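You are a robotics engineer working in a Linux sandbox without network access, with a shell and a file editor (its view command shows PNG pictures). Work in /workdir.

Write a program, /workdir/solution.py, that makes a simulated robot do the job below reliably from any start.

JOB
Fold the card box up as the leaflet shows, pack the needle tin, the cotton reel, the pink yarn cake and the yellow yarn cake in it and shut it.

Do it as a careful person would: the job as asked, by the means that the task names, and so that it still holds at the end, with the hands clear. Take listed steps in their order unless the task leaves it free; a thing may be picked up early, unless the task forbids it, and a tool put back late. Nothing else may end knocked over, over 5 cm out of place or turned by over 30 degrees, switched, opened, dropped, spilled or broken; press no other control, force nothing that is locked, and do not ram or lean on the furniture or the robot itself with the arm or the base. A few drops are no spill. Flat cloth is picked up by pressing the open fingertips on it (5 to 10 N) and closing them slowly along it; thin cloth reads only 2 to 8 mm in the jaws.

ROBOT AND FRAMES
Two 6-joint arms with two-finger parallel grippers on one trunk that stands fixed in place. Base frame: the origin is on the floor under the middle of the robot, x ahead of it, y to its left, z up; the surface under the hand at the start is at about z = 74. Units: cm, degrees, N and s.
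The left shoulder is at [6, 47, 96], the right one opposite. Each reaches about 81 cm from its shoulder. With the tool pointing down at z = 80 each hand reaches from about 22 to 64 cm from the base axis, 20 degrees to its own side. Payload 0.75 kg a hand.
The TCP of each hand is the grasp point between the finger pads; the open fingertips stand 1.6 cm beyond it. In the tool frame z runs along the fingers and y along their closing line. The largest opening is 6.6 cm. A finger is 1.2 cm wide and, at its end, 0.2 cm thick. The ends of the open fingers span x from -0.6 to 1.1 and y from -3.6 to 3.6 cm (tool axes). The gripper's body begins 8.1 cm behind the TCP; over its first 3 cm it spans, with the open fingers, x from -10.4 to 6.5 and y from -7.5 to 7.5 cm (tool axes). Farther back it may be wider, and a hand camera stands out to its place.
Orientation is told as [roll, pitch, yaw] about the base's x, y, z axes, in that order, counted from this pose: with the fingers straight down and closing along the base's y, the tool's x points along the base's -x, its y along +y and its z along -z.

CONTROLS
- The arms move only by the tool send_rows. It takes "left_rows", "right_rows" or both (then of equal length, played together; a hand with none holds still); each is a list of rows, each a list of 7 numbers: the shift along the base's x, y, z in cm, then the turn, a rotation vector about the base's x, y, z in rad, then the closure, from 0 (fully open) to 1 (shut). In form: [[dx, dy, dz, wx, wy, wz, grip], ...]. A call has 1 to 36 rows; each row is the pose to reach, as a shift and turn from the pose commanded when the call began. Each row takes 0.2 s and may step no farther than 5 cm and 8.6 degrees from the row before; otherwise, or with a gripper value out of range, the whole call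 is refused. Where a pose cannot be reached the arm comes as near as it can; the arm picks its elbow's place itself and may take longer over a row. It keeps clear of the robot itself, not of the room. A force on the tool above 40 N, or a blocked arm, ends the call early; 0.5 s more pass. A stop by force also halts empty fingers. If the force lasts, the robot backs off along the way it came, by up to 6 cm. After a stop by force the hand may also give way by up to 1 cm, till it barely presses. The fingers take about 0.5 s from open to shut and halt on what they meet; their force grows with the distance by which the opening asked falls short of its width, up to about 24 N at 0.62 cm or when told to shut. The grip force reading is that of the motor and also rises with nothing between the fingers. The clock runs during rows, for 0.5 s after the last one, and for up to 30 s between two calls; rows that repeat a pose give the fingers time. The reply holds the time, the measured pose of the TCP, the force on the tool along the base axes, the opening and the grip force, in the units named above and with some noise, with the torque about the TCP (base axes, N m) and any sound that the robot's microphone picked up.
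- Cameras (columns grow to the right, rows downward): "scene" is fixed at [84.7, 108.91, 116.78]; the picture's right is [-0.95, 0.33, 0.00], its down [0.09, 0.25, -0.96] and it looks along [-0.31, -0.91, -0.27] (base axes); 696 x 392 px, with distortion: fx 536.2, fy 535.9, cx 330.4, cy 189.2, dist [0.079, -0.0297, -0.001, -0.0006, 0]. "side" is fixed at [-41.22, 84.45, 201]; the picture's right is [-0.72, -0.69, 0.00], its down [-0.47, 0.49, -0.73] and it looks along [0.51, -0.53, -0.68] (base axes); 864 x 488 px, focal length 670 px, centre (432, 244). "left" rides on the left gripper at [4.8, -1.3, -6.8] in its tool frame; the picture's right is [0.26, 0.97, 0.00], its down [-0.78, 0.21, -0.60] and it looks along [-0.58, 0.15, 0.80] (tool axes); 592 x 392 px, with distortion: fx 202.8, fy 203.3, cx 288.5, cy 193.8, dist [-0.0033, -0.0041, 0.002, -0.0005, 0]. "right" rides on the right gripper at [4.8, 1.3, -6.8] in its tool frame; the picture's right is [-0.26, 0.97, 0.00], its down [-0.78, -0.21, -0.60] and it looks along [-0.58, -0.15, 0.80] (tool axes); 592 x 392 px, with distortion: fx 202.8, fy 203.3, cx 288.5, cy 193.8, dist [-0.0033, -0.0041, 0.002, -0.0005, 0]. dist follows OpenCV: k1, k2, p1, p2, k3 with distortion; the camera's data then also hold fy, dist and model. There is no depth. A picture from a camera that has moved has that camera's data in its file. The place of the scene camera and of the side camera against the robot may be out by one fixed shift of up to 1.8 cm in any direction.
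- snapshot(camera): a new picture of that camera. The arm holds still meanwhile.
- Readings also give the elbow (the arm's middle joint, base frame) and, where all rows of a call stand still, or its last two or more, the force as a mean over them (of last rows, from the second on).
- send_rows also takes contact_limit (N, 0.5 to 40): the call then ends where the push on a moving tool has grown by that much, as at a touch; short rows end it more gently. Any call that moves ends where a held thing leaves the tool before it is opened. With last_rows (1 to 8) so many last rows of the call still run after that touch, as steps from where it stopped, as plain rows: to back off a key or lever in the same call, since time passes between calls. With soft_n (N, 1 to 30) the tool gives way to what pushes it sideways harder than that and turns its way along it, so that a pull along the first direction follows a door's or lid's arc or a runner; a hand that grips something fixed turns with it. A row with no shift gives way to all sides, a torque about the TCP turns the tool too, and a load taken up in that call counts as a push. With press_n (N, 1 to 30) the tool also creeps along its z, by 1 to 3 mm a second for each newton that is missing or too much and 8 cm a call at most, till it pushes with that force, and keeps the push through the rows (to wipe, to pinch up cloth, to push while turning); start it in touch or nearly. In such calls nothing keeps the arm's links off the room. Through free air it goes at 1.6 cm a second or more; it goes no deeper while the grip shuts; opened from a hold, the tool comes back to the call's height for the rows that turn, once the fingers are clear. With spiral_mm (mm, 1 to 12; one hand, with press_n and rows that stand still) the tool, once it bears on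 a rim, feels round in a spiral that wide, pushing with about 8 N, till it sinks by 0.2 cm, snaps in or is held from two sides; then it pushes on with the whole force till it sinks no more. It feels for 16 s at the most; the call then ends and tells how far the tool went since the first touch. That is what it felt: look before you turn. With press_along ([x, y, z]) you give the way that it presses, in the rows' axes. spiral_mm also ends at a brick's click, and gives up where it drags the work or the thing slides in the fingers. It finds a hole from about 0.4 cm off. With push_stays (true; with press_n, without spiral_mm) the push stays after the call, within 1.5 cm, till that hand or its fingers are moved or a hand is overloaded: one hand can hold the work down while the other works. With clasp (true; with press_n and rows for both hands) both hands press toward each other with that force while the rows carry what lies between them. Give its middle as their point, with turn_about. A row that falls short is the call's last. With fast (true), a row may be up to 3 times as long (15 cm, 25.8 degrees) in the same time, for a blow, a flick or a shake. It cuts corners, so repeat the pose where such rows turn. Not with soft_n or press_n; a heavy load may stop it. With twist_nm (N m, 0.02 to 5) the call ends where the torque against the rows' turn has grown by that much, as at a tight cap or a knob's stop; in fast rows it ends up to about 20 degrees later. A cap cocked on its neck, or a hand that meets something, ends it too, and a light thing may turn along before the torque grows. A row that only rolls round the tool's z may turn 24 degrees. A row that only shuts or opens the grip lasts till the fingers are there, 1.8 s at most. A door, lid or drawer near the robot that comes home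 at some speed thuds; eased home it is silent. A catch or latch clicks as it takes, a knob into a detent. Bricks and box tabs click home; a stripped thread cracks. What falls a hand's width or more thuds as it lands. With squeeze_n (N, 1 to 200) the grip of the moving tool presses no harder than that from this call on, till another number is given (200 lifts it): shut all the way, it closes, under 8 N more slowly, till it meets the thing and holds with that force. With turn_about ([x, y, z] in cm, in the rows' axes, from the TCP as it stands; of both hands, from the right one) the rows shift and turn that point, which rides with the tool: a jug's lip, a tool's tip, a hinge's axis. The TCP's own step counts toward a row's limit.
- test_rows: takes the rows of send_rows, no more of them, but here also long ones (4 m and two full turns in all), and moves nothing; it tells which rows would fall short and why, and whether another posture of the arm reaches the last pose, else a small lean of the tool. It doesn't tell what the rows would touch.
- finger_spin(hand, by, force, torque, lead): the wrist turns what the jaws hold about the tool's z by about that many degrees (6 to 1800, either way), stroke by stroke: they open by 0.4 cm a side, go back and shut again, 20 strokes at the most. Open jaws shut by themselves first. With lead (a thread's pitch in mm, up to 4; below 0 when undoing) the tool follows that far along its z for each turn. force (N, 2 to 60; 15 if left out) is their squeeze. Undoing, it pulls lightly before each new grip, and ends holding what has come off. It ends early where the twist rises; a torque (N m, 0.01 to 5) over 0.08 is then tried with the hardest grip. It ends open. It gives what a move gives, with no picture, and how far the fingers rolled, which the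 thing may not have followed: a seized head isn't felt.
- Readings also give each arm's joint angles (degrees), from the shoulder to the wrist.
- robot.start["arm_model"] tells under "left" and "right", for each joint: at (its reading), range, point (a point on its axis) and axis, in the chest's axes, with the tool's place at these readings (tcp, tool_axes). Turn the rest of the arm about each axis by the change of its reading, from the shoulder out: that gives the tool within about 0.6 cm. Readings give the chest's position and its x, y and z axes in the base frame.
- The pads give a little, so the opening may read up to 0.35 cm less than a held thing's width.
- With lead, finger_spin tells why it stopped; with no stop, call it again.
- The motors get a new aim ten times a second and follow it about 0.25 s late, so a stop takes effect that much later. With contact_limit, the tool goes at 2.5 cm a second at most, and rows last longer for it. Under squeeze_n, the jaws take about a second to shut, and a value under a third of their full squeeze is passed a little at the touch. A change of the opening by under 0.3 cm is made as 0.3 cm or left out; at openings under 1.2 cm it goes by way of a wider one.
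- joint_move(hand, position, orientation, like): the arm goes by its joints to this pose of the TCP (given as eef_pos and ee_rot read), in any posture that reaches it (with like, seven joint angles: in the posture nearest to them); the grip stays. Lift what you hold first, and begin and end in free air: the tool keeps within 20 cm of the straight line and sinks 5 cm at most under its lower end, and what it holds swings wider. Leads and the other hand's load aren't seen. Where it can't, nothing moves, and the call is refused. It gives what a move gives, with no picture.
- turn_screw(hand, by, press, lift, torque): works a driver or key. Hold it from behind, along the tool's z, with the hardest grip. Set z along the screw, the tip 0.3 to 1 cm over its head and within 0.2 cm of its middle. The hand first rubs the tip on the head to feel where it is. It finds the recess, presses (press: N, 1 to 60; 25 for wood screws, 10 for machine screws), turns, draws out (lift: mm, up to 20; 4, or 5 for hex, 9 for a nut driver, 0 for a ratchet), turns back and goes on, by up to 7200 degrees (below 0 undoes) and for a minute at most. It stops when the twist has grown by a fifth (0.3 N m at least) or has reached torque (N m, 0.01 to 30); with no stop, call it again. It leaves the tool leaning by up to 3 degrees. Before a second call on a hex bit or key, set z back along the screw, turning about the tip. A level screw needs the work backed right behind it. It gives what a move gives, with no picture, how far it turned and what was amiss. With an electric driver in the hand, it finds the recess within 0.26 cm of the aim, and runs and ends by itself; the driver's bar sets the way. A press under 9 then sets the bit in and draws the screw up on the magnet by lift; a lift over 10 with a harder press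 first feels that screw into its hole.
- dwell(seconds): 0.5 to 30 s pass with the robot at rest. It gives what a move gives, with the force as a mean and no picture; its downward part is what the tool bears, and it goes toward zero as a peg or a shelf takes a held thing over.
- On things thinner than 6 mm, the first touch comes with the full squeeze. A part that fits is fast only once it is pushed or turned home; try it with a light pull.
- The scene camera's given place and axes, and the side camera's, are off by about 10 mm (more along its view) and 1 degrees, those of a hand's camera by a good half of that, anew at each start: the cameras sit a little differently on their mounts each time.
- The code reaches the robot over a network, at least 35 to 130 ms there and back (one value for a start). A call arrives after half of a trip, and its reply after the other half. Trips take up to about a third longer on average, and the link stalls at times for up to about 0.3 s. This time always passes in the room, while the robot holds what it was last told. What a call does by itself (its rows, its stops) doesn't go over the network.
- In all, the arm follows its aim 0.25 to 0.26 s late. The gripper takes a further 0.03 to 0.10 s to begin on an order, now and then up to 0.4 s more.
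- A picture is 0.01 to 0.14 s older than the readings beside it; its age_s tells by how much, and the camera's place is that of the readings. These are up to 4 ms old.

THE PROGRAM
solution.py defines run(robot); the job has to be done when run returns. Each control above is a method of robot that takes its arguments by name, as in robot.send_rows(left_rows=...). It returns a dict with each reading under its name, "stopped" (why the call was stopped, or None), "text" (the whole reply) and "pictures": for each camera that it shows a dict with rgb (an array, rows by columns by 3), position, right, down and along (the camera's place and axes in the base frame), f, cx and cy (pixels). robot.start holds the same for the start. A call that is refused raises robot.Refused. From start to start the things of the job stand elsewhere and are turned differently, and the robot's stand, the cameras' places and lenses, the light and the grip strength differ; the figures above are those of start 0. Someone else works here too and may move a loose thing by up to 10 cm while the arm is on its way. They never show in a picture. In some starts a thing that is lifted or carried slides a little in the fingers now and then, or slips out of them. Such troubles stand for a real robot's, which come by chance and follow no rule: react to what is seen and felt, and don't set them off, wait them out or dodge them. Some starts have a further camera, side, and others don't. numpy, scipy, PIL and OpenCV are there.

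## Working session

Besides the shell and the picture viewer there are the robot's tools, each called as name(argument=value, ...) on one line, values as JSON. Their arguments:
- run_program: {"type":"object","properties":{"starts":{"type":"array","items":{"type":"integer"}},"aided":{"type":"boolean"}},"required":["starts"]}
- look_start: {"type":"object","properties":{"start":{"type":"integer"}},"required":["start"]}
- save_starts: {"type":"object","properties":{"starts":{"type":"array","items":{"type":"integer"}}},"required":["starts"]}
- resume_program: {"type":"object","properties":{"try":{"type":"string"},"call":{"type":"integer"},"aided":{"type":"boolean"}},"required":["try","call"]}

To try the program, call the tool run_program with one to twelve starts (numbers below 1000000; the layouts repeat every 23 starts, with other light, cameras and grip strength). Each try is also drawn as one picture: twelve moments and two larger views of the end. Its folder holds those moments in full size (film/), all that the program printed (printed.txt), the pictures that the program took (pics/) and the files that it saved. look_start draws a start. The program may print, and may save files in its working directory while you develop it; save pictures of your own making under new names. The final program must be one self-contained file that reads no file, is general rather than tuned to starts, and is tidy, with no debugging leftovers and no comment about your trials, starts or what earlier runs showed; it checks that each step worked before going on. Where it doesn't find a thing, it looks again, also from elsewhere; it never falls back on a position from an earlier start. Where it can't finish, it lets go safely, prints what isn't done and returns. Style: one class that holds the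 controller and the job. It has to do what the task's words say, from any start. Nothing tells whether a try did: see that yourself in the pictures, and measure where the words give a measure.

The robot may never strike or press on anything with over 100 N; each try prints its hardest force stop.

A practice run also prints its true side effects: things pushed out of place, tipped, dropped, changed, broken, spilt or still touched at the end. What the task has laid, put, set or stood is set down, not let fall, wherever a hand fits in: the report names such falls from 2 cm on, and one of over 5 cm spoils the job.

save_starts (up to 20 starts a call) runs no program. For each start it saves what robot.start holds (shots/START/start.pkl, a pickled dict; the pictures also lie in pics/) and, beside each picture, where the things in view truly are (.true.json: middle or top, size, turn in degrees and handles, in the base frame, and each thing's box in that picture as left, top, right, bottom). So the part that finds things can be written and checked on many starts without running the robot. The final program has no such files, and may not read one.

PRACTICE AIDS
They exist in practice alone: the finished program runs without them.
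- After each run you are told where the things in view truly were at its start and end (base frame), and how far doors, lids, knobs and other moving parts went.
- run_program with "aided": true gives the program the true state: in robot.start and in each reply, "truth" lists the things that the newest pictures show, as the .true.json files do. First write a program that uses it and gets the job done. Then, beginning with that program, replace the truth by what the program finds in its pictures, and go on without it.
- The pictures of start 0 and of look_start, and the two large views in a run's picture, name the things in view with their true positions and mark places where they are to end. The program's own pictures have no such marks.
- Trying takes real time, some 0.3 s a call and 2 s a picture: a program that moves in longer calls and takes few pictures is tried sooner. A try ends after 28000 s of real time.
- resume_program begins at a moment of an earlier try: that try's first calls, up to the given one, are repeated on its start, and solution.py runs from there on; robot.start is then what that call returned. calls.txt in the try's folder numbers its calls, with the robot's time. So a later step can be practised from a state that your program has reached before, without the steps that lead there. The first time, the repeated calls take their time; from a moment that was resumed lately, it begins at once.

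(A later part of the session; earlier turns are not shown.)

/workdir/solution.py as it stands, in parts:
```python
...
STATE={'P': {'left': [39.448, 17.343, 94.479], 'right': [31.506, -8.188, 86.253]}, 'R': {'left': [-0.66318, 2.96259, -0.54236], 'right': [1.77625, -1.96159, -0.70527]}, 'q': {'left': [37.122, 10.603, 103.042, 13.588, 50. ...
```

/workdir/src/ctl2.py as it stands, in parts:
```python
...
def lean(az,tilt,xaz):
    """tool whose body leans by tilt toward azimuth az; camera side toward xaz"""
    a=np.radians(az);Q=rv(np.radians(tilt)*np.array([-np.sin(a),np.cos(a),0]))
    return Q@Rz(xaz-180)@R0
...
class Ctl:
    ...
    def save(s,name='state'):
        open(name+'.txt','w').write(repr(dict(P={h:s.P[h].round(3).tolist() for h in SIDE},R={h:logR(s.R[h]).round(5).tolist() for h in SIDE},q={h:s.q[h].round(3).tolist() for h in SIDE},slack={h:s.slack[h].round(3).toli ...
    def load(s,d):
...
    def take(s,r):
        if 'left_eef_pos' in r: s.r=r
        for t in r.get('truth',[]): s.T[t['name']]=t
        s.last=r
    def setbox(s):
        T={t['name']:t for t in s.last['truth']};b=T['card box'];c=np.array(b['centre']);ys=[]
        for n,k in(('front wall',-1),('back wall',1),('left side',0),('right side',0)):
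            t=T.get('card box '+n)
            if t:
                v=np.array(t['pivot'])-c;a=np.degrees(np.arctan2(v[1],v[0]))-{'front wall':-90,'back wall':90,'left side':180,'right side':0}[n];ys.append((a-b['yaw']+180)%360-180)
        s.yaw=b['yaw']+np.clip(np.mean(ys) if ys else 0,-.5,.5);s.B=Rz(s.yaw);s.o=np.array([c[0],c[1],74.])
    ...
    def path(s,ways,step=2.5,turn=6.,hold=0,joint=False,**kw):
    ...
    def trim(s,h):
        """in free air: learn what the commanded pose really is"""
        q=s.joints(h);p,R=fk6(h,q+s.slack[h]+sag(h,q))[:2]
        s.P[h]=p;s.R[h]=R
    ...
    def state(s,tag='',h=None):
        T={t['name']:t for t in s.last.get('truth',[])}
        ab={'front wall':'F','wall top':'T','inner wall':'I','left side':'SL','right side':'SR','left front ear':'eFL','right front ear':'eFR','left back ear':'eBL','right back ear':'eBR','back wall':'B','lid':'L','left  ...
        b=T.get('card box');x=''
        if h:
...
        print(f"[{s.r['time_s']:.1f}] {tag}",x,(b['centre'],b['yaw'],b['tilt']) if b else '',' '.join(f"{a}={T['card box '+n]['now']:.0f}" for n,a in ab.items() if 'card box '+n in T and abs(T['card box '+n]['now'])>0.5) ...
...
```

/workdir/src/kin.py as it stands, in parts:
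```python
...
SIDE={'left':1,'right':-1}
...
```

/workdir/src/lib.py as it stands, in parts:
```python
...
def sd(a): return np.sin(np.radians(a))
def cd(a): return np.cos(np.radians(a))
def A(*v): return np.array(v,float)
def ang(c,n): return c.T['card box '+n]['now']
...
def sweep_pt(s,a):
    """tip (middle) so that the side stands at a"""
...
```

```bash
cd /workdir; ls; ls runs; cat mk.sh; cat src/kin.py src/ctl2.py src/lib.py
```

```text
ba.py
cal.pkl
cal.py
cal2.py
db.py
db2.py
db3.py
edge.py
fing.py
geo.py
kp.py
mk.sh
mont.py
outline.pkl
pics
rect.py
runs
shots
solution.py
src
start0
summ.py
v
003_start0
004_start0
005_start5
006_start22
006_start5
007_start5
007_start9
008_start5
009_start5
010_start5
011_start5
012_start5
013_start5
014_start5
015_start5
016_start5
017_start5
018_start5
019_start5
020_start5
021_start5
022_start5
023_start5
024_start5
#!/bin/bash
cat src/kin.py src/ctl2.py src/lib.py "$@" > solution.py
if [ -n "$ST" ]; then echo "STATE=$(cat $ST)" >> solution.py; fi
import numpy as np, cv2, pickle
from scipy.spatial.transform import Rotation as Rot
R0=np.diag([-1.,1,-1])
def rpy(a): return Rot.from_euler('xyz',a,degrees=True).as_matrix()@R0
def rv(w): return Rot.from_rotvec(w).as_matrix()
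def logR(R): return Rot.from_matrix(R).as_rotvec()
def unit(v):
    v=np.array(v,float); return v/np.linalg.norm(v)
def Rz(d): return rv([0,0,np.radians(d)])
def Ry(d): return rv([0,np.radians(d),0])
def Rx(d): return rv([np.radians(d),0,0])
def frame(z,y):
    z=unit(z); y=np.array(y,float); y=unit(y-z*(y@z)); return np.column_stack([np.cross(y,z),y,z])
def fk(model,q,chest=(0,0,96.)):
    R=np.eye(3);t=np.zeros(3)
    for a,p,ax,qi in zip(model['at'],model['point'],model['axis'],q):
        Ri=rv(np.radians(qi-a)*np.array(ax)); p=np.array(p)
        t=t+R@(p-Ri@p); R=R@Ri
    return R@np.array(model['tcp'])+t+chest, R@np.array(model['tool_axes']).T

SIDE={'left':1,'right':-1}
L1=np.hypot(5.95,30);A1=np.degrees(np.arctan2(5.95,30))
def fk6(h,q):
    """q: six joint angles (reading without the fixed third)."""
    s=-SIDE[h]
    B=Rz(s*q[0]);U=B@Ry(q[1]);F=U@Ry(q[2])
    e=np.array([6,47*SIDE[h],96.])+U@[5.95,0,30];w=e+F@[0,0,30]
    R=F@Rz(s*q[3])@Ry(q[4])@Rz(s*q[5])
    return w+R[:,2]*19.98,R,e,w
def ik6(h,p,R,flip=False):
    s=-SIDE[h]
    w=np.array(p)-R[:,2]*19.98-[6,47*SIDE[h],96.]
    az=np.degrees(np.arctan2(w[1],w[0]));r=np.hypot(w[0],w[1]);d=np.hypot(r,w[2])
    c=(d*d-L1*L1-900)/(60*L1)
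    if abs(c)>1: return None
    b=np.arccos(c)
    u=np.degrees(np.arctan2(r,w[2])-np.arctan2(30*np.sin(b),L1+30*np.cos(b)))
    q2=u-A1;q4=np.degrees(b)+A1
    M=(Rz(az)@Ry(q2+q4)).T@R
    q6=np.degrees(np.arccos(np.clip(M[2,2],-1,1)))
    q5=np.degrees(np.arctan2(M[1,2],M[0,2]));q7=np.degrees(np.arctan2(M[2,1],-M[2,0]))
    if flip: q6=-q6;q5=(q5+360)%360-180;q7=(q7+360)%360-180
    return np.array([s*az,q2,q4,s*q5,q6,s*q7])
LO=np.array([-175,-104,2,-175,-105,-175]);HI=np.array([175,70,178,175,126,175])
def margin(h,p,R):
    q=ik6(h,p,R)
    if q is None: return -99
    return min((q-LO).min(),(HI-q).min())

BAND=np.array([0.26,0.54,0.42,0.1,0.1,0.22])
TIP=np.array([0.36,0,1.63])
def sag(h,q):
    p,R,e,w=fk6(h,q);s=-SIDE[h];B=Rz(s*q[0]);F=B@Ry(q[1]+q[2]);G=F@Rz(s*q[3])
    sh=np.array([6,47*SIDE[h],96]);t=lambda ax,v:np.cross(v,[0,0,-1])@ax
    y=B[:,1];z=R[:,2]
    return -np.array([0,t(y,e-sh)/30*1.05+t(y,w-e)/30*0.35+0.15*t(y,z),t(y,w-e)/30*0.72+0.1*t(y,z),0.33*t(s*F[:,2],z),0.33*t(G[:,1],z),0])
def tool(z,x):
    z=unit(z);x=np.array(x,float);x=unit(x-z*(x@z));return np.column_stack([x,np.cross(z,x),z])
def lean(az,tilt,xaz):
    """tool whose body leans by tilt toward azimuth az; camera side toward xaz"""
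    a=np.radians(az);Q=rv(np.radians(tilt)*np.array([-np.sin(a),np.cos(a),0]))
    return Q@Rz(xaz-180)@R0
KNOWN={5:{'left':[0.3,-0.63,1.0,0.05,-1.34,-3.51],'right':[0.47,-0.11,0.19,-0.81,-0.7,0.45]},
       22:{'left':[-0.87,-0.24,0.3,2.05,0.23,-2.87],'right':[-1.72,-0.11,-0.15,3.09,1.35,0.88]}}
LOG=[]
KP=np.array([50,330,300,12,42,12.])
def give(h,q,F):
    """extra joint command (deg) that makes the tip push with F (base frame)"""
    p,R,e,w=fk6(h,q);s=-SIDE[h];B=Rz(s*q[0]);Fa=B@Ry(q[1]+q[2]);G=Fa@Rz(s*q[3]);t=p+R@TIP
    sh=np.array([6,47*SIDE[h],96])
    T=[np.cross(t-o,F)@ax/100 for ax,o in((s*B[:,2],sh),(B[:,1],sh),(B[:,1],e),(s*Fa[:,2],w),(G[:,1],w),(s*R[:,2],w))]
    return np.degrees(np.array(T)/KP)
class Ctl:
    def __init__(s,robot,known=5):
        s.robot=robot;s.r=robot.start;s.n=0;s.T={};s.take(s.r)
        s.dq={h:np.array(KNOWN[known][h]) for h in SIDE}
        s.G={h:1-s.r[h+'_opening']/6.6 for h in SIDE}
        s.F={h:np.zeros(3) for h in SIDE};s.P={};s.R={};s.slack={};s.q={}
        for h in SIDE:
            q=s.joints(h);s.q[h]=q;s.slack[h]=np.zeros(6)
            s.P[h],s.R[h]=fk6(h,q+sag(h,q))[:2]
        s.setbox()
    def save(s,name='state'):
        open(name+'.txt','w').write(repr(dict(P={h:s.P[h].round(3).tolist() for h in SIDE},R={h:logR(s.R[h]).round(5).tolist() for h in SIDE},q={h:s.q[h].round(3).tolist() for h in SIDE},slack={h:s.slack[h].round(3).tolist() for h in SIDE},G={h:float(s.G[h]) for h in SIDE},F={h:s.F[h].round(2).tolist() for h in SIDE})))
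    def load(s,d):
        for h in SIDE: s.P[h]=np.array(d['P'][h]);s.R[h]=rv(d['R'][h]);s.q[h]=np.array(d['q'][h]);s.slack[h]=np.array(d['slack'][h]);s.G[h]=d['G'][h];s.F[h]=np.array(d['F'][h])
    def take(s,r):
        if 'left_eef_pos' in r: s.r=r
        for t in r.get('truth',[]): s.T[t['name']]=t
        s.last=r
    def setbox(s):
        T={t['name']:t for t in s.last['truth']};b=T['card box'];c=np.array(b['centre']);ys=[]
        for n,k in(('front wall',-1),('back wall',1),('left side',0),('right side',0)):
            t=T.get('card box '+n)
            if t:
                v=np.array(t['pivot'])-c;a=np.degrees(np.arctan2(v[1],v[0]))-{'front wall':-90,'back wall':90,'left side':180,'right side':0}[n];ys.append((a-b['yaw']+180)%360-180)
        s.yaw=b['yaw']+np.clip(np.mean(ys) if ys else 0,-.5,.5);s.B=Rz(s.yaw);s.o=np.array([c[0],c[1],74.])
    def joints(s,h):
        q=np.delete(s.r[h+'_joint angles'],2)
        q2=ik6(h,s.r[h+'_eef_pos'],rpy(s.r[h+'_ee_rot']))
        return q2 if q2 is not None and np.abs(q2-q).max()<1 else q
    def pose(s,h):
        """true tip pose in the box frame"""
        p,R=fk6(h,s.joints(h)+s.dq[h])[:2];return s.B.T@(p+R@TIP-s.o),s.B.T@R
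    def aim(s,h):
        p,R=fk6(h,s.q[h]+s.dq[h])[:2];return s.B.T@(p+R@TIP-s.o),s.B.T@R
    def solve(s,h,p,R):
        R=s.B@R;q=ik6(h,s.B@p+s.o-R@TIP,R)
        if q is None: raise Exception(f'unreachable {h} {p}')
        q=q-s.dq[h]
        if (q<LO+1).any() or (q>HI-1).any(): raise Exception(f'limit {h} {p} {q}')
        return q
    def path(s,ways,step=2.5,turn=6.,hold=0,joint=False,**kw):
        cur={h:s.aim(h)+(s.G[h],s.F[h]) for h in ways};qs={h:[] for h in ways}
        for i in range(len(next(iter(ways.values())))):
            nxt={h:tuple(c if v is None else v for c,v in zip(cur[h],tuple(ways[h][i])+(None,)*4)) for h in ways}
            nxt={h:(np.array(v[0],float),v[1],v[2],np.array(v[3],float)) for h,v in nxt.items()}
            k=1
            for h in ways:
                k=max(k,int(np.ceil(np.linalg.norm(nxt[h][0]-cur[h][0])/step-1e-3)),int(np.ceil(np.degrees(np.linalg.norm(logR(nxt[h][1]@cur[h][1].T)))/turn)))
                k=max(k,int(np.ceil(np.linalg.norm(nxt[h][3]-cur[h][3])/5)))
                if joint: k=max(k,int(np.abs(s.solve(h,*nxt[h][:2])-s.solve(h,*cur[h][:2])).max()/4.5)+1)
            for h in ways:
                w=logR(nxt[h][1]@cur[h][1].T)
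                for j in range(1,k+1):
                    f=j/k;g=cur[h][2]+(nxt[h][2]-cur[h][2])*f
                    if joint: q=s.solve(h,*cur[h][:2])*(1-f)+f*s.solve(h,*nxt[h][:2])
                    else: q=s.solve(h,cur[h][0]+(nxt[h][0]-cur[h][0])*f,rv(w*f)@cur[h][1])
                    qs[h].append((q,g,cur[h][3]*(1-f)+f*nxt[h][3]))
            cur=nxt
        for h in ways: qs[h]+=[qs[h][-1]]*hold
        for a in range(0,len(qs[h]),36):
            args={}
            for h in ways:
                rows=[]
                for q,g,F in qs[h][a:a+36]:
                    s.slack[h]=np.clip(s.slack[h]+4*(q-s.q[h]),-BAND,BAND);s.q[h]=q
                    p,R=fk6(h,q+s.slack[h]+sag(h,q)+give(h,q,s.B@F))[:2];s.F[h]=F
                    rows.append([*map(float,p-s.P[h]),*map(float,logR(R@s.R[h].T)),float(np.clip(g,0,1))])
                args[h+'_rows']=rows;s.P[h],s.R[h],s.G[h]=p,R,g
            r=s.robot.send_rows(**args,**kw);s.take(r)
            LOG.append({h:dict(P=s.P[h].copy(),R=s.R[h].copy(),q=s.joints(h),F=r[h+'_force'],T=r[h+'_wrist_torque'],stop=r['stopped']) for h in SIDE});pickle.dump(LOG,open('log.pkl','wb'))
            odd=[l for l in r['text'].split('\n') if not l.startswith(('time_s','left_','right_','chest','left joints allow','right joints allow','stops so far'))]
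            if odd: print('  !!',odd)
            if r['stopped'] or 'out of reach' in r['text']:
                for h in SIDE if r['stopped'] else ways:
                    s.q[h]=s.joints(h);s.P[h],s.R[h]=fk6(h,s.q[h])[:2];s.slack[h]*=0;s.F[h]=np.zeros(3)
                return False
        return True
    def go(s,h,p=None,R=None,g=None,F=None,**kw): return s.path({h:[(p,R,g,F)]},**kw)
    def trim(s,h):
        """in free air: learn what the commanded pose really is"""
        q=s.joints(h);p,R=fk6(h,q+s.slack[h]+sag(h,q))[:2]
        s.P[h]=p;s.R[h]=R
    def snap(s,c,tag=''):
        r=s.robot.snapshot(camera=c);s.take(r)
        pickle.dump(dict(pic=r['pictures'][c],r={k:v for k,v in s.r.items() if k!='pictures'},truth=r.get('truth'),cam=c,dq=s.dq),open(f'snap{s.n:02d}{tag}.pkl','wb'));s.n+=1
        return r['pictures'][c]
    def state(s,tag='',h=None):
        T={t['name']:t for t in s.last.get('truth',[])}
        ab={'front wall':'F','wall top':'T','inner wall':'I','left side':'SL','right side':'SR','left front ear':'eFL','right front ear':'eFR','left back ear':'eBL','right back ear':'eBR','back wall':'B','lid':'L','left lid wing':'WL','right lid wing':'WR','lid flap':'Fl'}
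        b=T.get('card box');x=''
        if h:
            p=s.pose(h)[0];x=f"{h[0]} {np.round(p,2)} e{np.round(p-s.aim(h)[0],2)} o{s.r[h+'_opening']} F{np.round(s.r[h+'_force']).astype(int)}"
        print(f"[{s.r['time_s']:.1f}] {tag}",x,(b['centre'],b['yaw'],b['tilt']) if b else '',' '.join(f"{a}={T['card box '+n]['now']:.0f}" for n,a in ab.items() if 'card box '+n in T and abs(T['card box '+n]['now'])>0.5))
np.set_printoptions(precision=2,suppress=True,linewidth=200)
L,R='left','right'
def sd(a): return np.sin(np.radians(a))
def cd(a): return np.cos(np.radians(a))
def A(*v): return np.array(v,float)
def ang(c,n): return c.T['card box '+n]['now']
def pinch_side(c,s,y=-6.5,tilt=0):
    """s=-1: side at -x"""
    def at(a,o,gap=0.95,z=0.3):
        Q=Ry(-s*a)@lean(270,tilt,270);u=A(-s*cd(a),0,-sd(a))
        return A(s*(8.15-gap),y,z+0.48*sd(tilt))-u*o/2,Q
    p,Q=at(-2.2,6.6)
    c.path({R:[(p+[0,0,7],Q,0)]});c.trim(R)
    for roll,N in((24,13),(38,12)):
        c.path({R:[(p+[0,0,0.6],Q),(p,),(None,None,None,[0,0,-19])]},step=1.5,hold=1)
        c.go(R,g=1-4.6/6.6,squeeze_n=N,hold=2);o=c.r['right_opening'];gap=0.95-(6.6-o)/2;c.state('shut',R)
        c.go(R,*at(roll,o-0.2,gap),turn=2);c.state('rolled',R)
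        c.path({R:[at(roll,o,gap,z=0.6)+(None,[0,0,0]),at(roll,6.6,0.9,z=0.6)+(0,),at(roll,6.6,0.9,z=0.6)]},hold=2);c.state('open',R)
        c.setbox()
        if roll<30: c.go(R,*at(-2.2,6.6,z=0.8))
    c.go(R,at(roll,6.6,0.9,z=7)[0])
def sweep_pt(s,a):
    """tip (middle) so that the side stands at a"""
    lead=0.48;over=0.36 if s<0 else 0.2
    if a<=100:
        z=min(5.32*sd(a)-1.2,4.1);z=max(z,0.5);x=-5.32*cd(a)-0.14*sd(a)-over*(5.32*sd(a)-z)-lead
    else:
        x=-4.2*cd(a)-0.14*sd(a)-lead;z=4.2*sd(a)-0.14*cd(a)+0.15
    return A(s*(8.15-x),0,z)
```

```bash
cd /workdir; for f in src/e5.py src/e6.py src/e7.py src/e8.py; do echo "#### $f"; cat $f; done; cat src/cam.py
```

```text
#### src/e5.py
def run(robot):
    c=Ctl(robot);L,R='left','right'
    Rh=lean(110,35,200);Rs=lean(180,20,270)
    c.path({L:[([0,12,12],Rh,1)],R:[([-12,-8,12],Rs,0)]},joint=True);c.state('',L);c.state('',R)
    for h in SIDE:c.trim(h)
    c.snap('side');c.snap(R);c.snap(L)
    c.go(L,[1,4,2]);c.state('',L);c.go(L,[1,4,-0.7],step=1);c.state('hold',L)
    off=Rs[:,1]*3.3*np.sign(Rs[2,1])   # from the lower finger to the middle
    c.go(R,np.array([-14.5,-4,2])+off);c.state('',R);print(off)
    c.go(R,np.array([-14.5,-4,-0.1])+off,step=0.7);c.state('',R)
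    c.go(R,np.array([-13.0,-4,0])+off,step=0.4);c.state('',R);c.snap(R)
    for a in(5,10,20,30,45,60,75,90):
        r=4.85 if a<25 else 4.2
        c.go(R,np.array([-8.15-r*np.cos(np.radians(a)),-4,r*np.sin(np.radians(a))])+off,step=0.4);c.state(str(a),R)
        if a in(20,60,90): c.snap(R)
    c.snap('side')
    c.go(R,np.array([-14,-4,4.2])+off,step=1);c.state('',R)
    for i in range(3): c.take(robot.dwell(seconds=3));c.state()
    c.snap(R);c.snap(L);c.save()
#### src/e6.py
def run(robot):
    c=Ctl(robot);L,R='left','right'
    y=-2
    def at(a,o,xi=-7.2,z=0.3):   # hand rolled inward by a about the inner tip
        Rs=lean(0,a,270);u=np.array([np.cos(np.radians(a)),0,-np.sin(np.radians(a))])
        return np.array([xi,y,z])-u*o/2,Rs
    def rep(tag):
        p,Q=c.pose(R);o=c.r['right_opening'];u=Q[:,1]*np.sign(Q[0,1]);t=p-u*o/2;i=p+u*o/2
        a=c.T['card box left side']['now'];b=c.B.T@(np.array(c.T['card box']['centre'])-c.o)
        v=t-[-8.15+b[0],0,0.14];ar=np.radians(a)
        print(f"[{c.r['time_s']:.1f}] {tag} SL={a} roll={np.degrees(np.arcsin(-u[2])):.1f} o={o} g={c.r['right_grip_force']} slip={v[0]*np.sin(ar)+v[2]*np.cos(ar):.2f} rad={-v[0]*np.cos(ar)+v[2]*np.sin(ar):.2f} in={i[0]-b[0]:.2f},{i[2]:.2f} box={b[:2]} Fz={c.r['right_force'][2]}")
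    p,Rs=at(-2.4,6.6)
    c.path({L:[([0,22,18],lean(110,20,200),1)],R:[(p+[0,0,8],Rs,0)]},joint=True)
    for h in SIDE:c.trim(h)
    for N,seq,turn in((5,(3,10,18),2),(8,(18,),2),(12,(3,10,18),2),(8,(18,),6),(8,(10,20,28,34,40),2)):
        c.setbox()
        c.path({R:[(p+[0,0,1.5],Rs),(p,),(None,None,None,[0,0,-16])]},step=1.5,hold=1);rep(f'--N={N}')
        c.go(R,g=1,squeeze_n=N,hold=2);rep('shut');o=c.r['right_opening'];xi=-7.2-(6.6-o)/2
        for a in seq:
            c.go(R,*at(a,o,xi),turn=turn);rep(str(a))
        c.take(robot.dwell(seconds=3));rep('wait')
        c.go(R,*at(a,o,xi,z=0.5),0,[0,0,0],hold=2);c.go(R,*at(a,6.6,-7,z=1.5));rep('open')
    c.save()
#### src/e7.py
def run(robot):
    c=Ctl(robot)
    c.path({L:[([0,22,18],lean(110,20,200),1)],R:[([10,-6,14],lean(270,10,270),0)]},joint=True)
    for h in SIDE:c.trim(h)
    pinch_side(c,1);pinch_side(c,-1,-5)
    c.save()
#### src/e8.py
def run(robot):
    c=Ctl(robot);c.load(STATE);s=-1;y=A(0,-1.5,0)
    Qh=lean(95,38,185);Qp=lean(270,35,180)
    c.path({L:[([5,3,8],Qh,1)],R:[([-14.5,-2,8],Qp,1)]},joint=True);c.setbox()
    for h in SIDE:c.trim(h)
    c.path({L:[([5,0.5,1.5],),([5,0.5,0.45],),(None,None,None,[0,0,-18])]},step=1.5,hold=1)
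    c.path({R:[(sweep_pt(s,19)+y+[-0.6,0,2],),(sweep_pt(s,19)+y+[-0.6,0,0],)]})
    def back(top):
        c.path({R:[(sweep_pt(s,a)+y,None,None,[0,0,0]) for a in range(top-10,89,-10)]+[(A(-14.5,0,4.1)+y,None,None,[0,0,0])]},step=0.8);c.state('back',R)
        c.take(robot.dwell(seconds=10));c.state('10s')
    c.path({R:[(sweep_pt(s,a)+y,None,None,[2*sd(a),0,2*cd(a)]) for a in (30,45,60)]},step=0.8)
    for top,t in((75,0),(90,0),(90,20),(110,0),(110,20),(125,0),(135,0),(135,25)):
        c.path({R:[(sweep_pt(s,a)+y,None,None,[2*sd(a),0,2*cd(a)]) for a in list(range(70,top,10))+[top]]},step=0.8);c.state(str(top),R)
        if t: c.take(robot.dwell(seconds=t));c.state(f'held {t}')
        back(top)
    c.save()

class Cam:
    def __init__(s,pic,R=None,p=None):
        s.rgb=pic['rgb'];s.p=np.array(pic['position'],float) if p is None else p
        if R is None:
            u,_,v=np.linalg.svd(np.column_stack([pic['right'],pic['down'],pic['along']]));R=u@v
        s.R=R;s.f=np.array([pic['f'],pic.get('fy',pic['f'])]);s.c=np.array([pic['cx'],pic['cy']]);s.d=np.array(pic.get('dist',np.zeros(5)),float)
    def px(s,X):
        return s.lens((np.asarray(X,float)-s.p)@s.R)
    def lens(s,Y):
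        z=np.maximum(Y[...,2],1e-3);x=Y[...,0]/z;y=Y[...,1]/z
        r=np.minimum(x*x+y*y,4.);k1,k2,p1,p2,k3=s.d;g=1+r*(k1+r*(k2+r*k3))
        return np.stack([x*g+2*p1*x*y+p2*(r+2*x*x),y*g+p1*(r+2*y*y)+2*p2*x*y],-1)*s.f+s.c
    def ray(s,uv):
        K=np.array([[s.f[0],0,s.c[0]],[0,s.f[1],s.c[1]],[0,0,1]])
        n=cv2.undistortPoints(np.asarray(uv,float).reshape(-1,1,2),K,s.d).reshape(-1,2)
        return np.column_stack([n,np.ones(len(n))])@s.R.T
    def on(s,uv,z):
        d=s.ray(uv);return s.p+d*((z-s.p[2])/d[:,2])[:,None]
```

View /workdir/start0/pics/000_side.png

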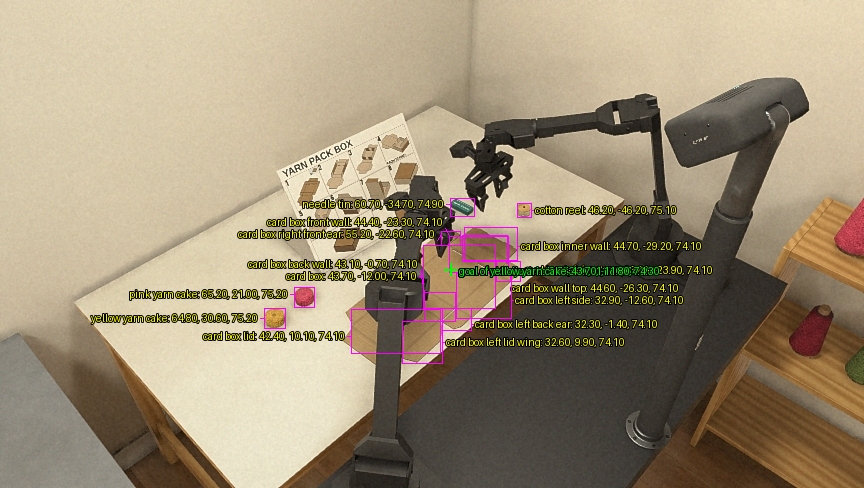

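```bash
cd /workdir; cat > src/e9.py <<'E'
def run(robot):
    c=Ctl(robot);c.load(STATE);s=-1;y=A(0,-1.5,0)
    Qh=lean(95,38,185);Qp=lean(270,35,180)
    c.path({L:[([5,3,8],Qh,1)],R:[([-14.5,-2,8],Qp,1)]},joint=True);c.setbox()
    for h in SIDE:c.trim(h)
    c.path({L:[([5,0.5,1.5],),([5,0.5,0.45],),(None,None,None,[0,0,-18])]},step=1.5,hold=1)
    c.path({R:[(sweep_pt(s,19)+y+[-0.6,0,2],),(sweep_pt(s,19)+y+[-0.6,0,0],)]})
    for top,t in((60,0),(75,0),(90,0),(90,20),(105,0),(120,0),(120,20),(135,0)):
        a0=int(ang(c,'left side'))
        c.path({R:[(sweep_pt(s,a0)+y+[-1,0,0],)]+[(sweep_pt(s,a)+y,None,None,[2*sd(a),0,2*cd(a)]) for a in list(range(a0,top,10))+[top]]},step=0.8);c.state(str(top),R)
        if t: c.take(robot.dwell(seconds=t));c.state(f'held {t}')
        z=min(4.1,sweep_pt(s,top)[2])
        c.path({R:[(sweep_pt(s,a)+y,None,None,[0,0,0]) for a in range(top-10,89,-10)]+[(A(-15,0,z)+y,None,None,[0,0,0])]},step=0.8);c.state('back')
        c.take(robot.dwell(seconds=10));c.state('10s')
    c.save()
E
ST=runs/021_start5/state.txt ./mk.sh src/e9.py
```

```text
(no output)
```

resume_program(try="021_start5", call=23, aided=true)

```text
start 5: the program ran to its end; ended at 257 s after 29 calls; force stops 0; side effects: pack is still touched; picture: runs/025_start5/film.png
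truly, at the start (base frame, cm): card box middle [39.2, -5.4, 74.1], turned 1.0 degrees; needle tin middle [43.2, -33.1, 74.9], turned -23.0 degrees; card box inside top [39.2, -5.3, 74.3], turned 1.0 degrees; cotton reel middle [59.0, -24.3, 75.1], turned -43.0 degrees; pink yarn cake middle [40.4, 35.3, 75.2], turned -104.0 degrees; yellow yarn cake middle [54.2, 32.4, 75.2], turned 89.0 degrees; card box front wall middle [39.4, -16.8, 74.1], turned to -0.0 degrees (shut 90.0, open 0.0); card box wall top middle [39.4, -19.8, 74.1], turned to -0.0 degrees (shut 90.0, open 0.0); card box inner wall middle [39.5, -22.7, 74.1], turned to -0.0 degrees (shut 90.0, open 0.0); card box left front ear middle [28.6, -16.9, 74.1], turned to -0.0 degrees (shut 90.0, open 0.0); card box right front ear middle [50.2, -16.5, 74.1], turned to -0.0 degrees (shut 90.0, open 0.0); card box left side middle [28.4, -5.6, 74.1], turned to -0.0 degrees (shut 90.0, open 0.0); card box right side middle [50.0, -5.3, 74.1], turned to -0.0 degrees (shut 90.0, open 0.0); card box left lid wing middle [29.1, 16.9, 74.1], turned to 0.0 degrees (shut 90.0, open 0.0); card box lid middle [38.9, 16.7, 74.1], turned to 0.0 degrees (shut 90.0, open 0.0); card box left back ear middle [28.2, 5.6, 74.1], turned to 0.0 degrees (shut 90.0, open 0.0)
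truly, at the end (base frame, cm): card box middle [40.1, -4.1, 74.1], turned -3.0 degrees; needle tin middle [43.2, -33.1, 74.9], turned -23.0 degrees; card box inside top [40.1, -4.0, 74.3], turned -3.0 degrees; cotton reel middle [59.0, -24.3, 75.1], turned -43.0 degrees; pink yarn cake middle [40.4, 35.3, 75.2], turned -104.0 degrees; yellow yarn cake middle [54.2, 32.4, 75.2], turned 89.0 degrees; card box right side middle [50.8, -4.8, 74.7], turned to 12.4 degrees (shut 90.0, open 0.0); card box left side middle [31.2, -3.6, 76.7], turned to 74.1 degrees (shut 90.0, open 0.0); card box left front ear middle [30.6, -14.8, 76.7], turned to 0.0 degrees (shut 90.0, open 0.0); card box back wall middle [40.8, 7.2, 74.1], turned to 0.1 degrees (shut 90.0, open 0.0); card box right back ear middle [51.5, 6.5, 74.7], turned to -0.0 degrees (shut 90.0, open 0.0); card box right front ear middle [50.1, -16.0, 74.7], turned to 0.0 degrees (shut 90.0, open 0.0); card box front wall middle [39.4, -15.5, 74.2], turned to 0.1 degrees (shut 90.0, open 0.0); card box left back ear middle [31.9, 7.6, 76.7], turned to 0.0 degrees (shut 90.0, open 0.0); card box wall top middle [39.2, -18.4, 74.2], turned to -0.0 degrees (shut 90.0, open 0.0); card box inner wall middle [39.1, -21.4, 74.2], turned to -0.0 degrees (shut 90.0, open 0.0)
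truly, parts that move: card box front wall turns from 90 (shut) to 0 (open) degrees: -0 at the start, -0 to 0.1 on the way, 0.1 at the end; card box wall top turns from 90 (shut) to 0 (open) degrees: -0 at the start, -0 to -0 on the way, -0 at the end; card box inner wall turns from 90 (shut) to 0 (open) degrees: -0 at the start, -0 to -0 on the way, -0 at the end; card box left front ear turns from 90 (shut) to 0 (open) degrees: -0 at the start, -0 to -0 on the way, 0 at the end; card box right front ear turns from 90 (shut) to 0 (open) degrees: -0 at the start, -0 to 0.1 on the way, 0 at the end; card box left side turns from 90 (shut) to 0 (open) degrees: -0 at the start, -0 to 132.6 on the way, 74.1 at the end; card box right side turns from 90 (shut) to 0 (open) degrees: -0 at the start, -0 to 12.4 on the way, 12.4 at the end; card box left lid wing turns from 90 (shut) to 0 (open) degrees: 0 at the start, 0 to 0 on the way, 0 at the end
[85.4] 60 r [-12.91  -1.31   3.19] e[-1.06  0.19 -0.22] o0.0 F[-8 -2 -5] ([39.9, -4.3, 74.1], -3.0, 0) SL=46 SR=12
[86.7] back  ([39.9, -4.3, 74.1], -3.0, 0) SL=21 SR=12
[97.3] 10s  ([39.9, -4.3, 74.1], -3.0, 0) SL=21 SR=12
[101.2] 75 r [-11.57  -1.22   4.09] e[-1.    0.28  0.15] o0.0 F[-10  -3   1] ([39.9, -4.3, 74.1], -3.0, 0) SL=64 SR=12
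[103.2] back  ([39.9, -4.3, 74.1], -3.0, 0) SL=30 SR=12
[113.8] 10s  ([39.9, -4.3, 74.1], -3.0, 0) SL=30 SR=12
[118.1] 90 r [-8.99 -1.3   4.48] e[0.22 0.2  0.38] o0.0 F[-9 -6  5] ([40.0, -4.2, 74.1], -3.0, 0) SL=94 SR=12
[120.3] back  ([40.0, -4.2, 74.1], -3.0, 0) SL=46 SR=12
[130.8] 10s  ([40.0, -4.2, 74.1], -3.0, 0) SL=46 SR=12
[134.2] 90 r [-8.94 -1.44  4.53] e[0.27 0.06 0.43] o0.0 F[-8 -6  5] ([40.0, -4.2, 74.1], -3.0, 0) SL=94 SR=12
[154.7] held 20  ([40.0, -4.2, 74.1], -3.0, 0) SL=97 SR=12
[157.0] back  ([40.0, -4.2, 74.1], -3.0, 0) SL=56 SR=12
[167.5] 10s  ([40.0, -4.2, 74.1], -3.0, 0) SL=56 SR=12
[171.1] 105 r [-7.69 -1.48  4.29] e[-0.01  0.02  0.05] o0.0 F[-10  -5   2] ([40.0, -4.2, 74.1], -3.0, 0) SL=107 SR=12
[173.6] back  ([40.0, -4.2, 74.1], -3.0, 0) SL=59 SR=12
[184.2] 10s  ([40.0, -4.2, 74.1], -3.0, 0) SL=59 SR=12
[188.1] 120 r [-6.75 -1.4   4.04] e[-0.09  0.1   0.18] o0.0 F[-10  -6   5] ([40.1, -4.2, 74.1], -3.0, 0) SL=118 SR=12
[191.3] back  ([40.1, -4.2, 74.1], -3.0, 0) SL=62 SR=12
[201.8] 10s  ([40.1, -4.2, 74.1], -3.0, 0) SL=62 SR=12
[205.4] 120 r [-6.73 -1.33  4.01] e[-0.08  0.17  0.15] o0.0 F[-10  -5   4] ([40.1, -4.2, 74.1], -3.0, 0) SL=118 SR=12
[225.9] held 20  ([40.1, -4.1, 74.1], -3.0, 0) SL=122 SR=12
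[229.1] back  ([40.1, -4.1, 74.1], -3.0, 0) SL=72 SR=12
[239.7] 10s  ([40.1, -4.1, 74.1], -3.0, 0) SL=72 SR=12
[243.4] 135 r [-5.73 -1.36  3.51] e[0.03 0.14 0.29] o0.0 F[-9 -4  6] ([40.1, -4.1, 74.1], -3.0, 0) SL=133 SR=12
[246.6] back  ([40.1, -4.1, 74.1], -3.0, 0) SL=74 SR=12
[257.1] 10s  ([40.1, -4.1, 74.1], -3.0, 0) SL=74 SR=12
```

```bash
cd /workdir; sed -i 's/for top,t in((60,0).*/for top,t in((135,0),(135,10),(135,20),(135,30),(135,60),(135,120)):/; s/if t: c.take(robot.dwell(seconds=t));/for i in range(0,t,30): c.take(robot.dwell(seconds=min(t,30)));/' src/e9.py; ST=runs/021_start5/state.txt ./mk.sh src/e9.py
```

```text
(no output)
```

resume_program(try="021_start5", call=23, aided=true)

```text
start 5: the program ran to its end; ended at 434 s after 30 calls; force stops 0; side effects: pack is still touched; picture: runs/026_start5/film.png
truly, at the start (base frame, cm): card box middle [39.2, -5.4, 74.1], turned 1.0 degrees; needle tin middle [43.2, -33.1, 74.9], turned -23.0 degrees; card box inside top [39.2, -5.3, 74.3], turned 1.0 degrees; cotton reel middle [59.0, -24.3, 75.1], turned -43.0 degrees; pink yarn cake middle [40.4, 35.3, 75.2], turned -104.0 degrees; yellow yarn cake middle [54.2, 32.4, 75.2], turned 89.0 degrees; card box front wall middle [39.4, -16.8, 74.1], turned to -0.0 degrees (shut 90.0, open 0.0); card box wall top middle [39.4, -19.8, 74.1], turned to -0.0 degrees (shut 90.0, open 0.0); card box inner wall middle [39.5, -22.7, 74.1], turned to -0.0 degrees (shut 90.0, open 0.0); card box left front ear middle [28.6, -16.9, 74.1], turned to -0.0 degrees (shut 90.0, open 0.0); card box right front ear middle [50.2, -16.5, 74.1], turned to -0.0 degrees (shut 90.0, open 0.0); card box left side middle [28.4, -5.6, 74.1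], turned to -0.0 degrees (shut 90.0, open 0.0); card box right side middle [50.0, -5.3, 74.1], turned to -0.0 degrees (shut 90.0, open 0.0); card box left lid wing middle [29.1, 16.9, 74.1], turned to 0.0 degrees (shut 90.0, open 0.0); card box lid middle [38.9, 16.7, 74.1], turned to 0.0 degrees (shut 90.0, open 0.0); card box left back ear middle [28.2, 5.6, 74.1], turned to 0.0 degrees (shut 90.0, open 0.0)
truly, at the end (base frame, cm): card box middle [40.3, -4.0, 74.1], turned -3.0 degrees; needle tin middle [43.2, -33.1, 74.9], turned -23.0 degrees; card box inside top [40.4, -3.8, 74.3], turned -3.0 degrees; cotton reel middle [59.0, -24.3, 75.1], turned -43.0 degrees; pink yarn cake middle [40.4, 35.3, 75.2], turned -104.0 degrees; yellow yarn cake middle [54.2, 32.4, 75.2], turned 89.0 degrees; card box right side middle [51.1, -4.6, 74.7], turned to 12.4 degrees (shut 90.0, open 0.0); card box left side middle [31.8, -3.5, 76.8], turned to 80.5 degrees (shut 90.0, open 0.0); card box left front ear middle [31.1, -14.7, 76.8], turned to -1.3 degrees (shut 90.0, open 0.0); card box back wall middle [41.0, 7.3, 74.1], turned to 0.1 degrees (shut 90.0, open 0.0); card box right back ear middle [51.7, 6.6, 74.7], turned to -0.0 degrees (shut 90.0, open 0.0); card box front wall middle [39.7, -15.3, 74.2], turned to 0.0 degrees (shut 90.0, open 0.0); card box right front ear middle [50.4, -15.8, 74.7], turned to -0.0 degrees (shut 90.0, open 0.0); card box left back ear middle [32.3, 7.7, 76.7], turned to -1.3 degrees (shut 90.0, open 0.0); card box wall top middle [39.5, -18.3, 74.2], turned to -0.0 degrees (shut 90.0, open 0.0); card box inner wall middle [39.4, -21.2, 74.2], turned to -0.0 degrees (shut 90.0, open 0.0)
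truly, parts that move: card box front wall turns from 90 (shut) to 0 (open) degrees: -0 at the start, -0 to 0.1 on the way, 0 at the end; card box wall top turns from 90 (shut) to 0 (open) degrees: -0 at the start, -0 to -0 on the way, -0 at the end; card box inner wall turns from 90 (shut) to 0 (open) degrees: -0 at the start, -0 to -0 on the way, -0 at the end; card box left front ear turns from 90 (shut) to 0 (open) degrees: -0 at the start, -2.1 to -0 on the way, -1.3 at the end; card box right front ear turns from 90 (shut) to 0 (open) degrees: -0 at the start, -0 to 0.1 on the way, -0 at the end; card box left side turns from 90 (shut) to 0 (open) degrees: -0 at the start, -0 to 135.4 on the way, 80.5 at the end; card box right side turns from 90 (shut) to 0 (open) degrees: -0 at the start, -0 to 12.4 on the way, 12.4 at the end; card box left lid wing turns from 90 (shut) to 0 (open) degrees: 0 at the start, 0 to 0 on the way, 0 at the end
[88.0] 135 r [-5.99 -1.35  3.39] e[-0.23  0.15  0.17] o0.0 F[-9 -5  6] ([40.1, -4.1, 74.1], -4.0, 0) SL=131 SR=12
[91.2] back  ([40.1, -4.1, 74.1], -4.0, 0) SL=65 SR=12
[101.7] 10s  ([40.1, -4.1, 74.1], -4.0, 0) SL=65 SR=12
[105.7] 135 r [-5.93 -1.35  3.43] e[-0.18  0.15  0.21] o0.0 F[-8 -3  6] ([40.1, -4.1, 74.1], -4.0, 0) SL=131 SR=12
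[116.2] held 10  ([40.1, -4.1, 74.1], -4.0, 0) SL=133 SR=12
[119.4] back  ([40.1, -4.1, 74.1], -4.0, 0) SL=79 SR=12
[129.9] 10s  ([40.1, -4.1, 74.1], -4.0, 0) SL=79 SR=12
[133.7] 135 r [-5.69 -1.37  3.39] e[0.07 0.13 0.17] o0.0 F[-8 -5  6] ([40.1, -4.1, 74.1], -4.0, 0) SL=134 SR=12
[154.2] held 20  ([40.2, -4.1, 74.1], -4.0, 0) SL=135 SR=12 eFL=-1 eBL=-1
[157.4] back  ([40.2, -4.1, 74.1], -4.0, 0) SL=80 SR=12 eFL=-1 eBL=-1
[167.9] 10s  ([40.2, -4.1, 74.1], -4.0, 0) SL=80 SR=12 eFL=-1 eBL=-1
[171.7] 135 r [-5.75 -1.43  3.46] e[0.01 0.07 0.24] o0.0 F[-8 -5  6] ([40.2, -4.1, 74.1], -4.0, 0) SL=132 SR=12 eFL=-1 eBL=-1
[202.2] held 30  ([40.2, -4.1, 74.1], -4.0, 0) SL=135 SR=12 eFL=-2 eBL=-2
[205.4] back  ([40.2, -4.1, 74.1], -4.0, 0) SL=80 SR=12 eFL=-1 eBL=-1
[215.9] 10s  ([40.2, -4.1, 74.1], -4.0, 0) SL=80 SR=12 eFL=-1 eBL=-1
[219.7] 135 r [-5.69 -1.45  3.41] e[0.07 0.05 0.19] o0.0 F[-8 -5  6] ([40.2, -4.1, 74.1], -4.0, 0) SL=133 SR=12 eFL=-1 eBL=-1
[250.2] held 60  ([40.2, -4.1, 74.1], -4.0, 0) SL=135 SR=12 eFL=-1 eBL=-1
[280.8] held 60  ([40.3, -4.0, 74.1], -3.0, 0) SL=135 SR=12 eFL=-1 eBL=-1
[283.9] back  ([40.3, -4.0, 74.1], -3.0, 0) SL=80 SR=12 eFL=-1 eBL=-1
[294.5] 10s  ([40.3, -4.0, 74.1], -3.0, 0) SL=80 SR=12 eFL=-1 eBL=-1
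[298.2] 135 r [-5.74 -1.42  3.43] e[0.02 0.08 0.21] o0.0 F[-8 -4  6] ([40.3, -4.0, 74.1], -3.0, 0) SL=132 SR=12 eFL=-1 eBL=-1
[328.8] held 120  ([40.3, -4.0, 74.1], -3.0, 0) SL=135 SR=12 eFL=-1 eBL=-1
[359.3] held 120  ([40.3, -4.0, 74.1], -3.0, 0) SL=135 SR=12 eFL=-1 eBL=-1
[389.9] held 120  ([40.3, -4.0, 74.1], -3.0, 0) SL=135 SR=12 eFL=-1 eBL=-1
[420.4] held 120  ([40.3, -4.0, 74.1], -3.0, 0) SL=135 SR=12 eFL=-1 eBL=-1
[423.6] back  ([40.3, -4.0, 74.1], -3.0, 0) SL=80 SR=12 eFL=-1 eBL=-1
[434.1] 10s  ([40.3, -4.0, 74.1], -3.0, 0) SL=80 SR=12 eFL=-1 eBL=-1
```

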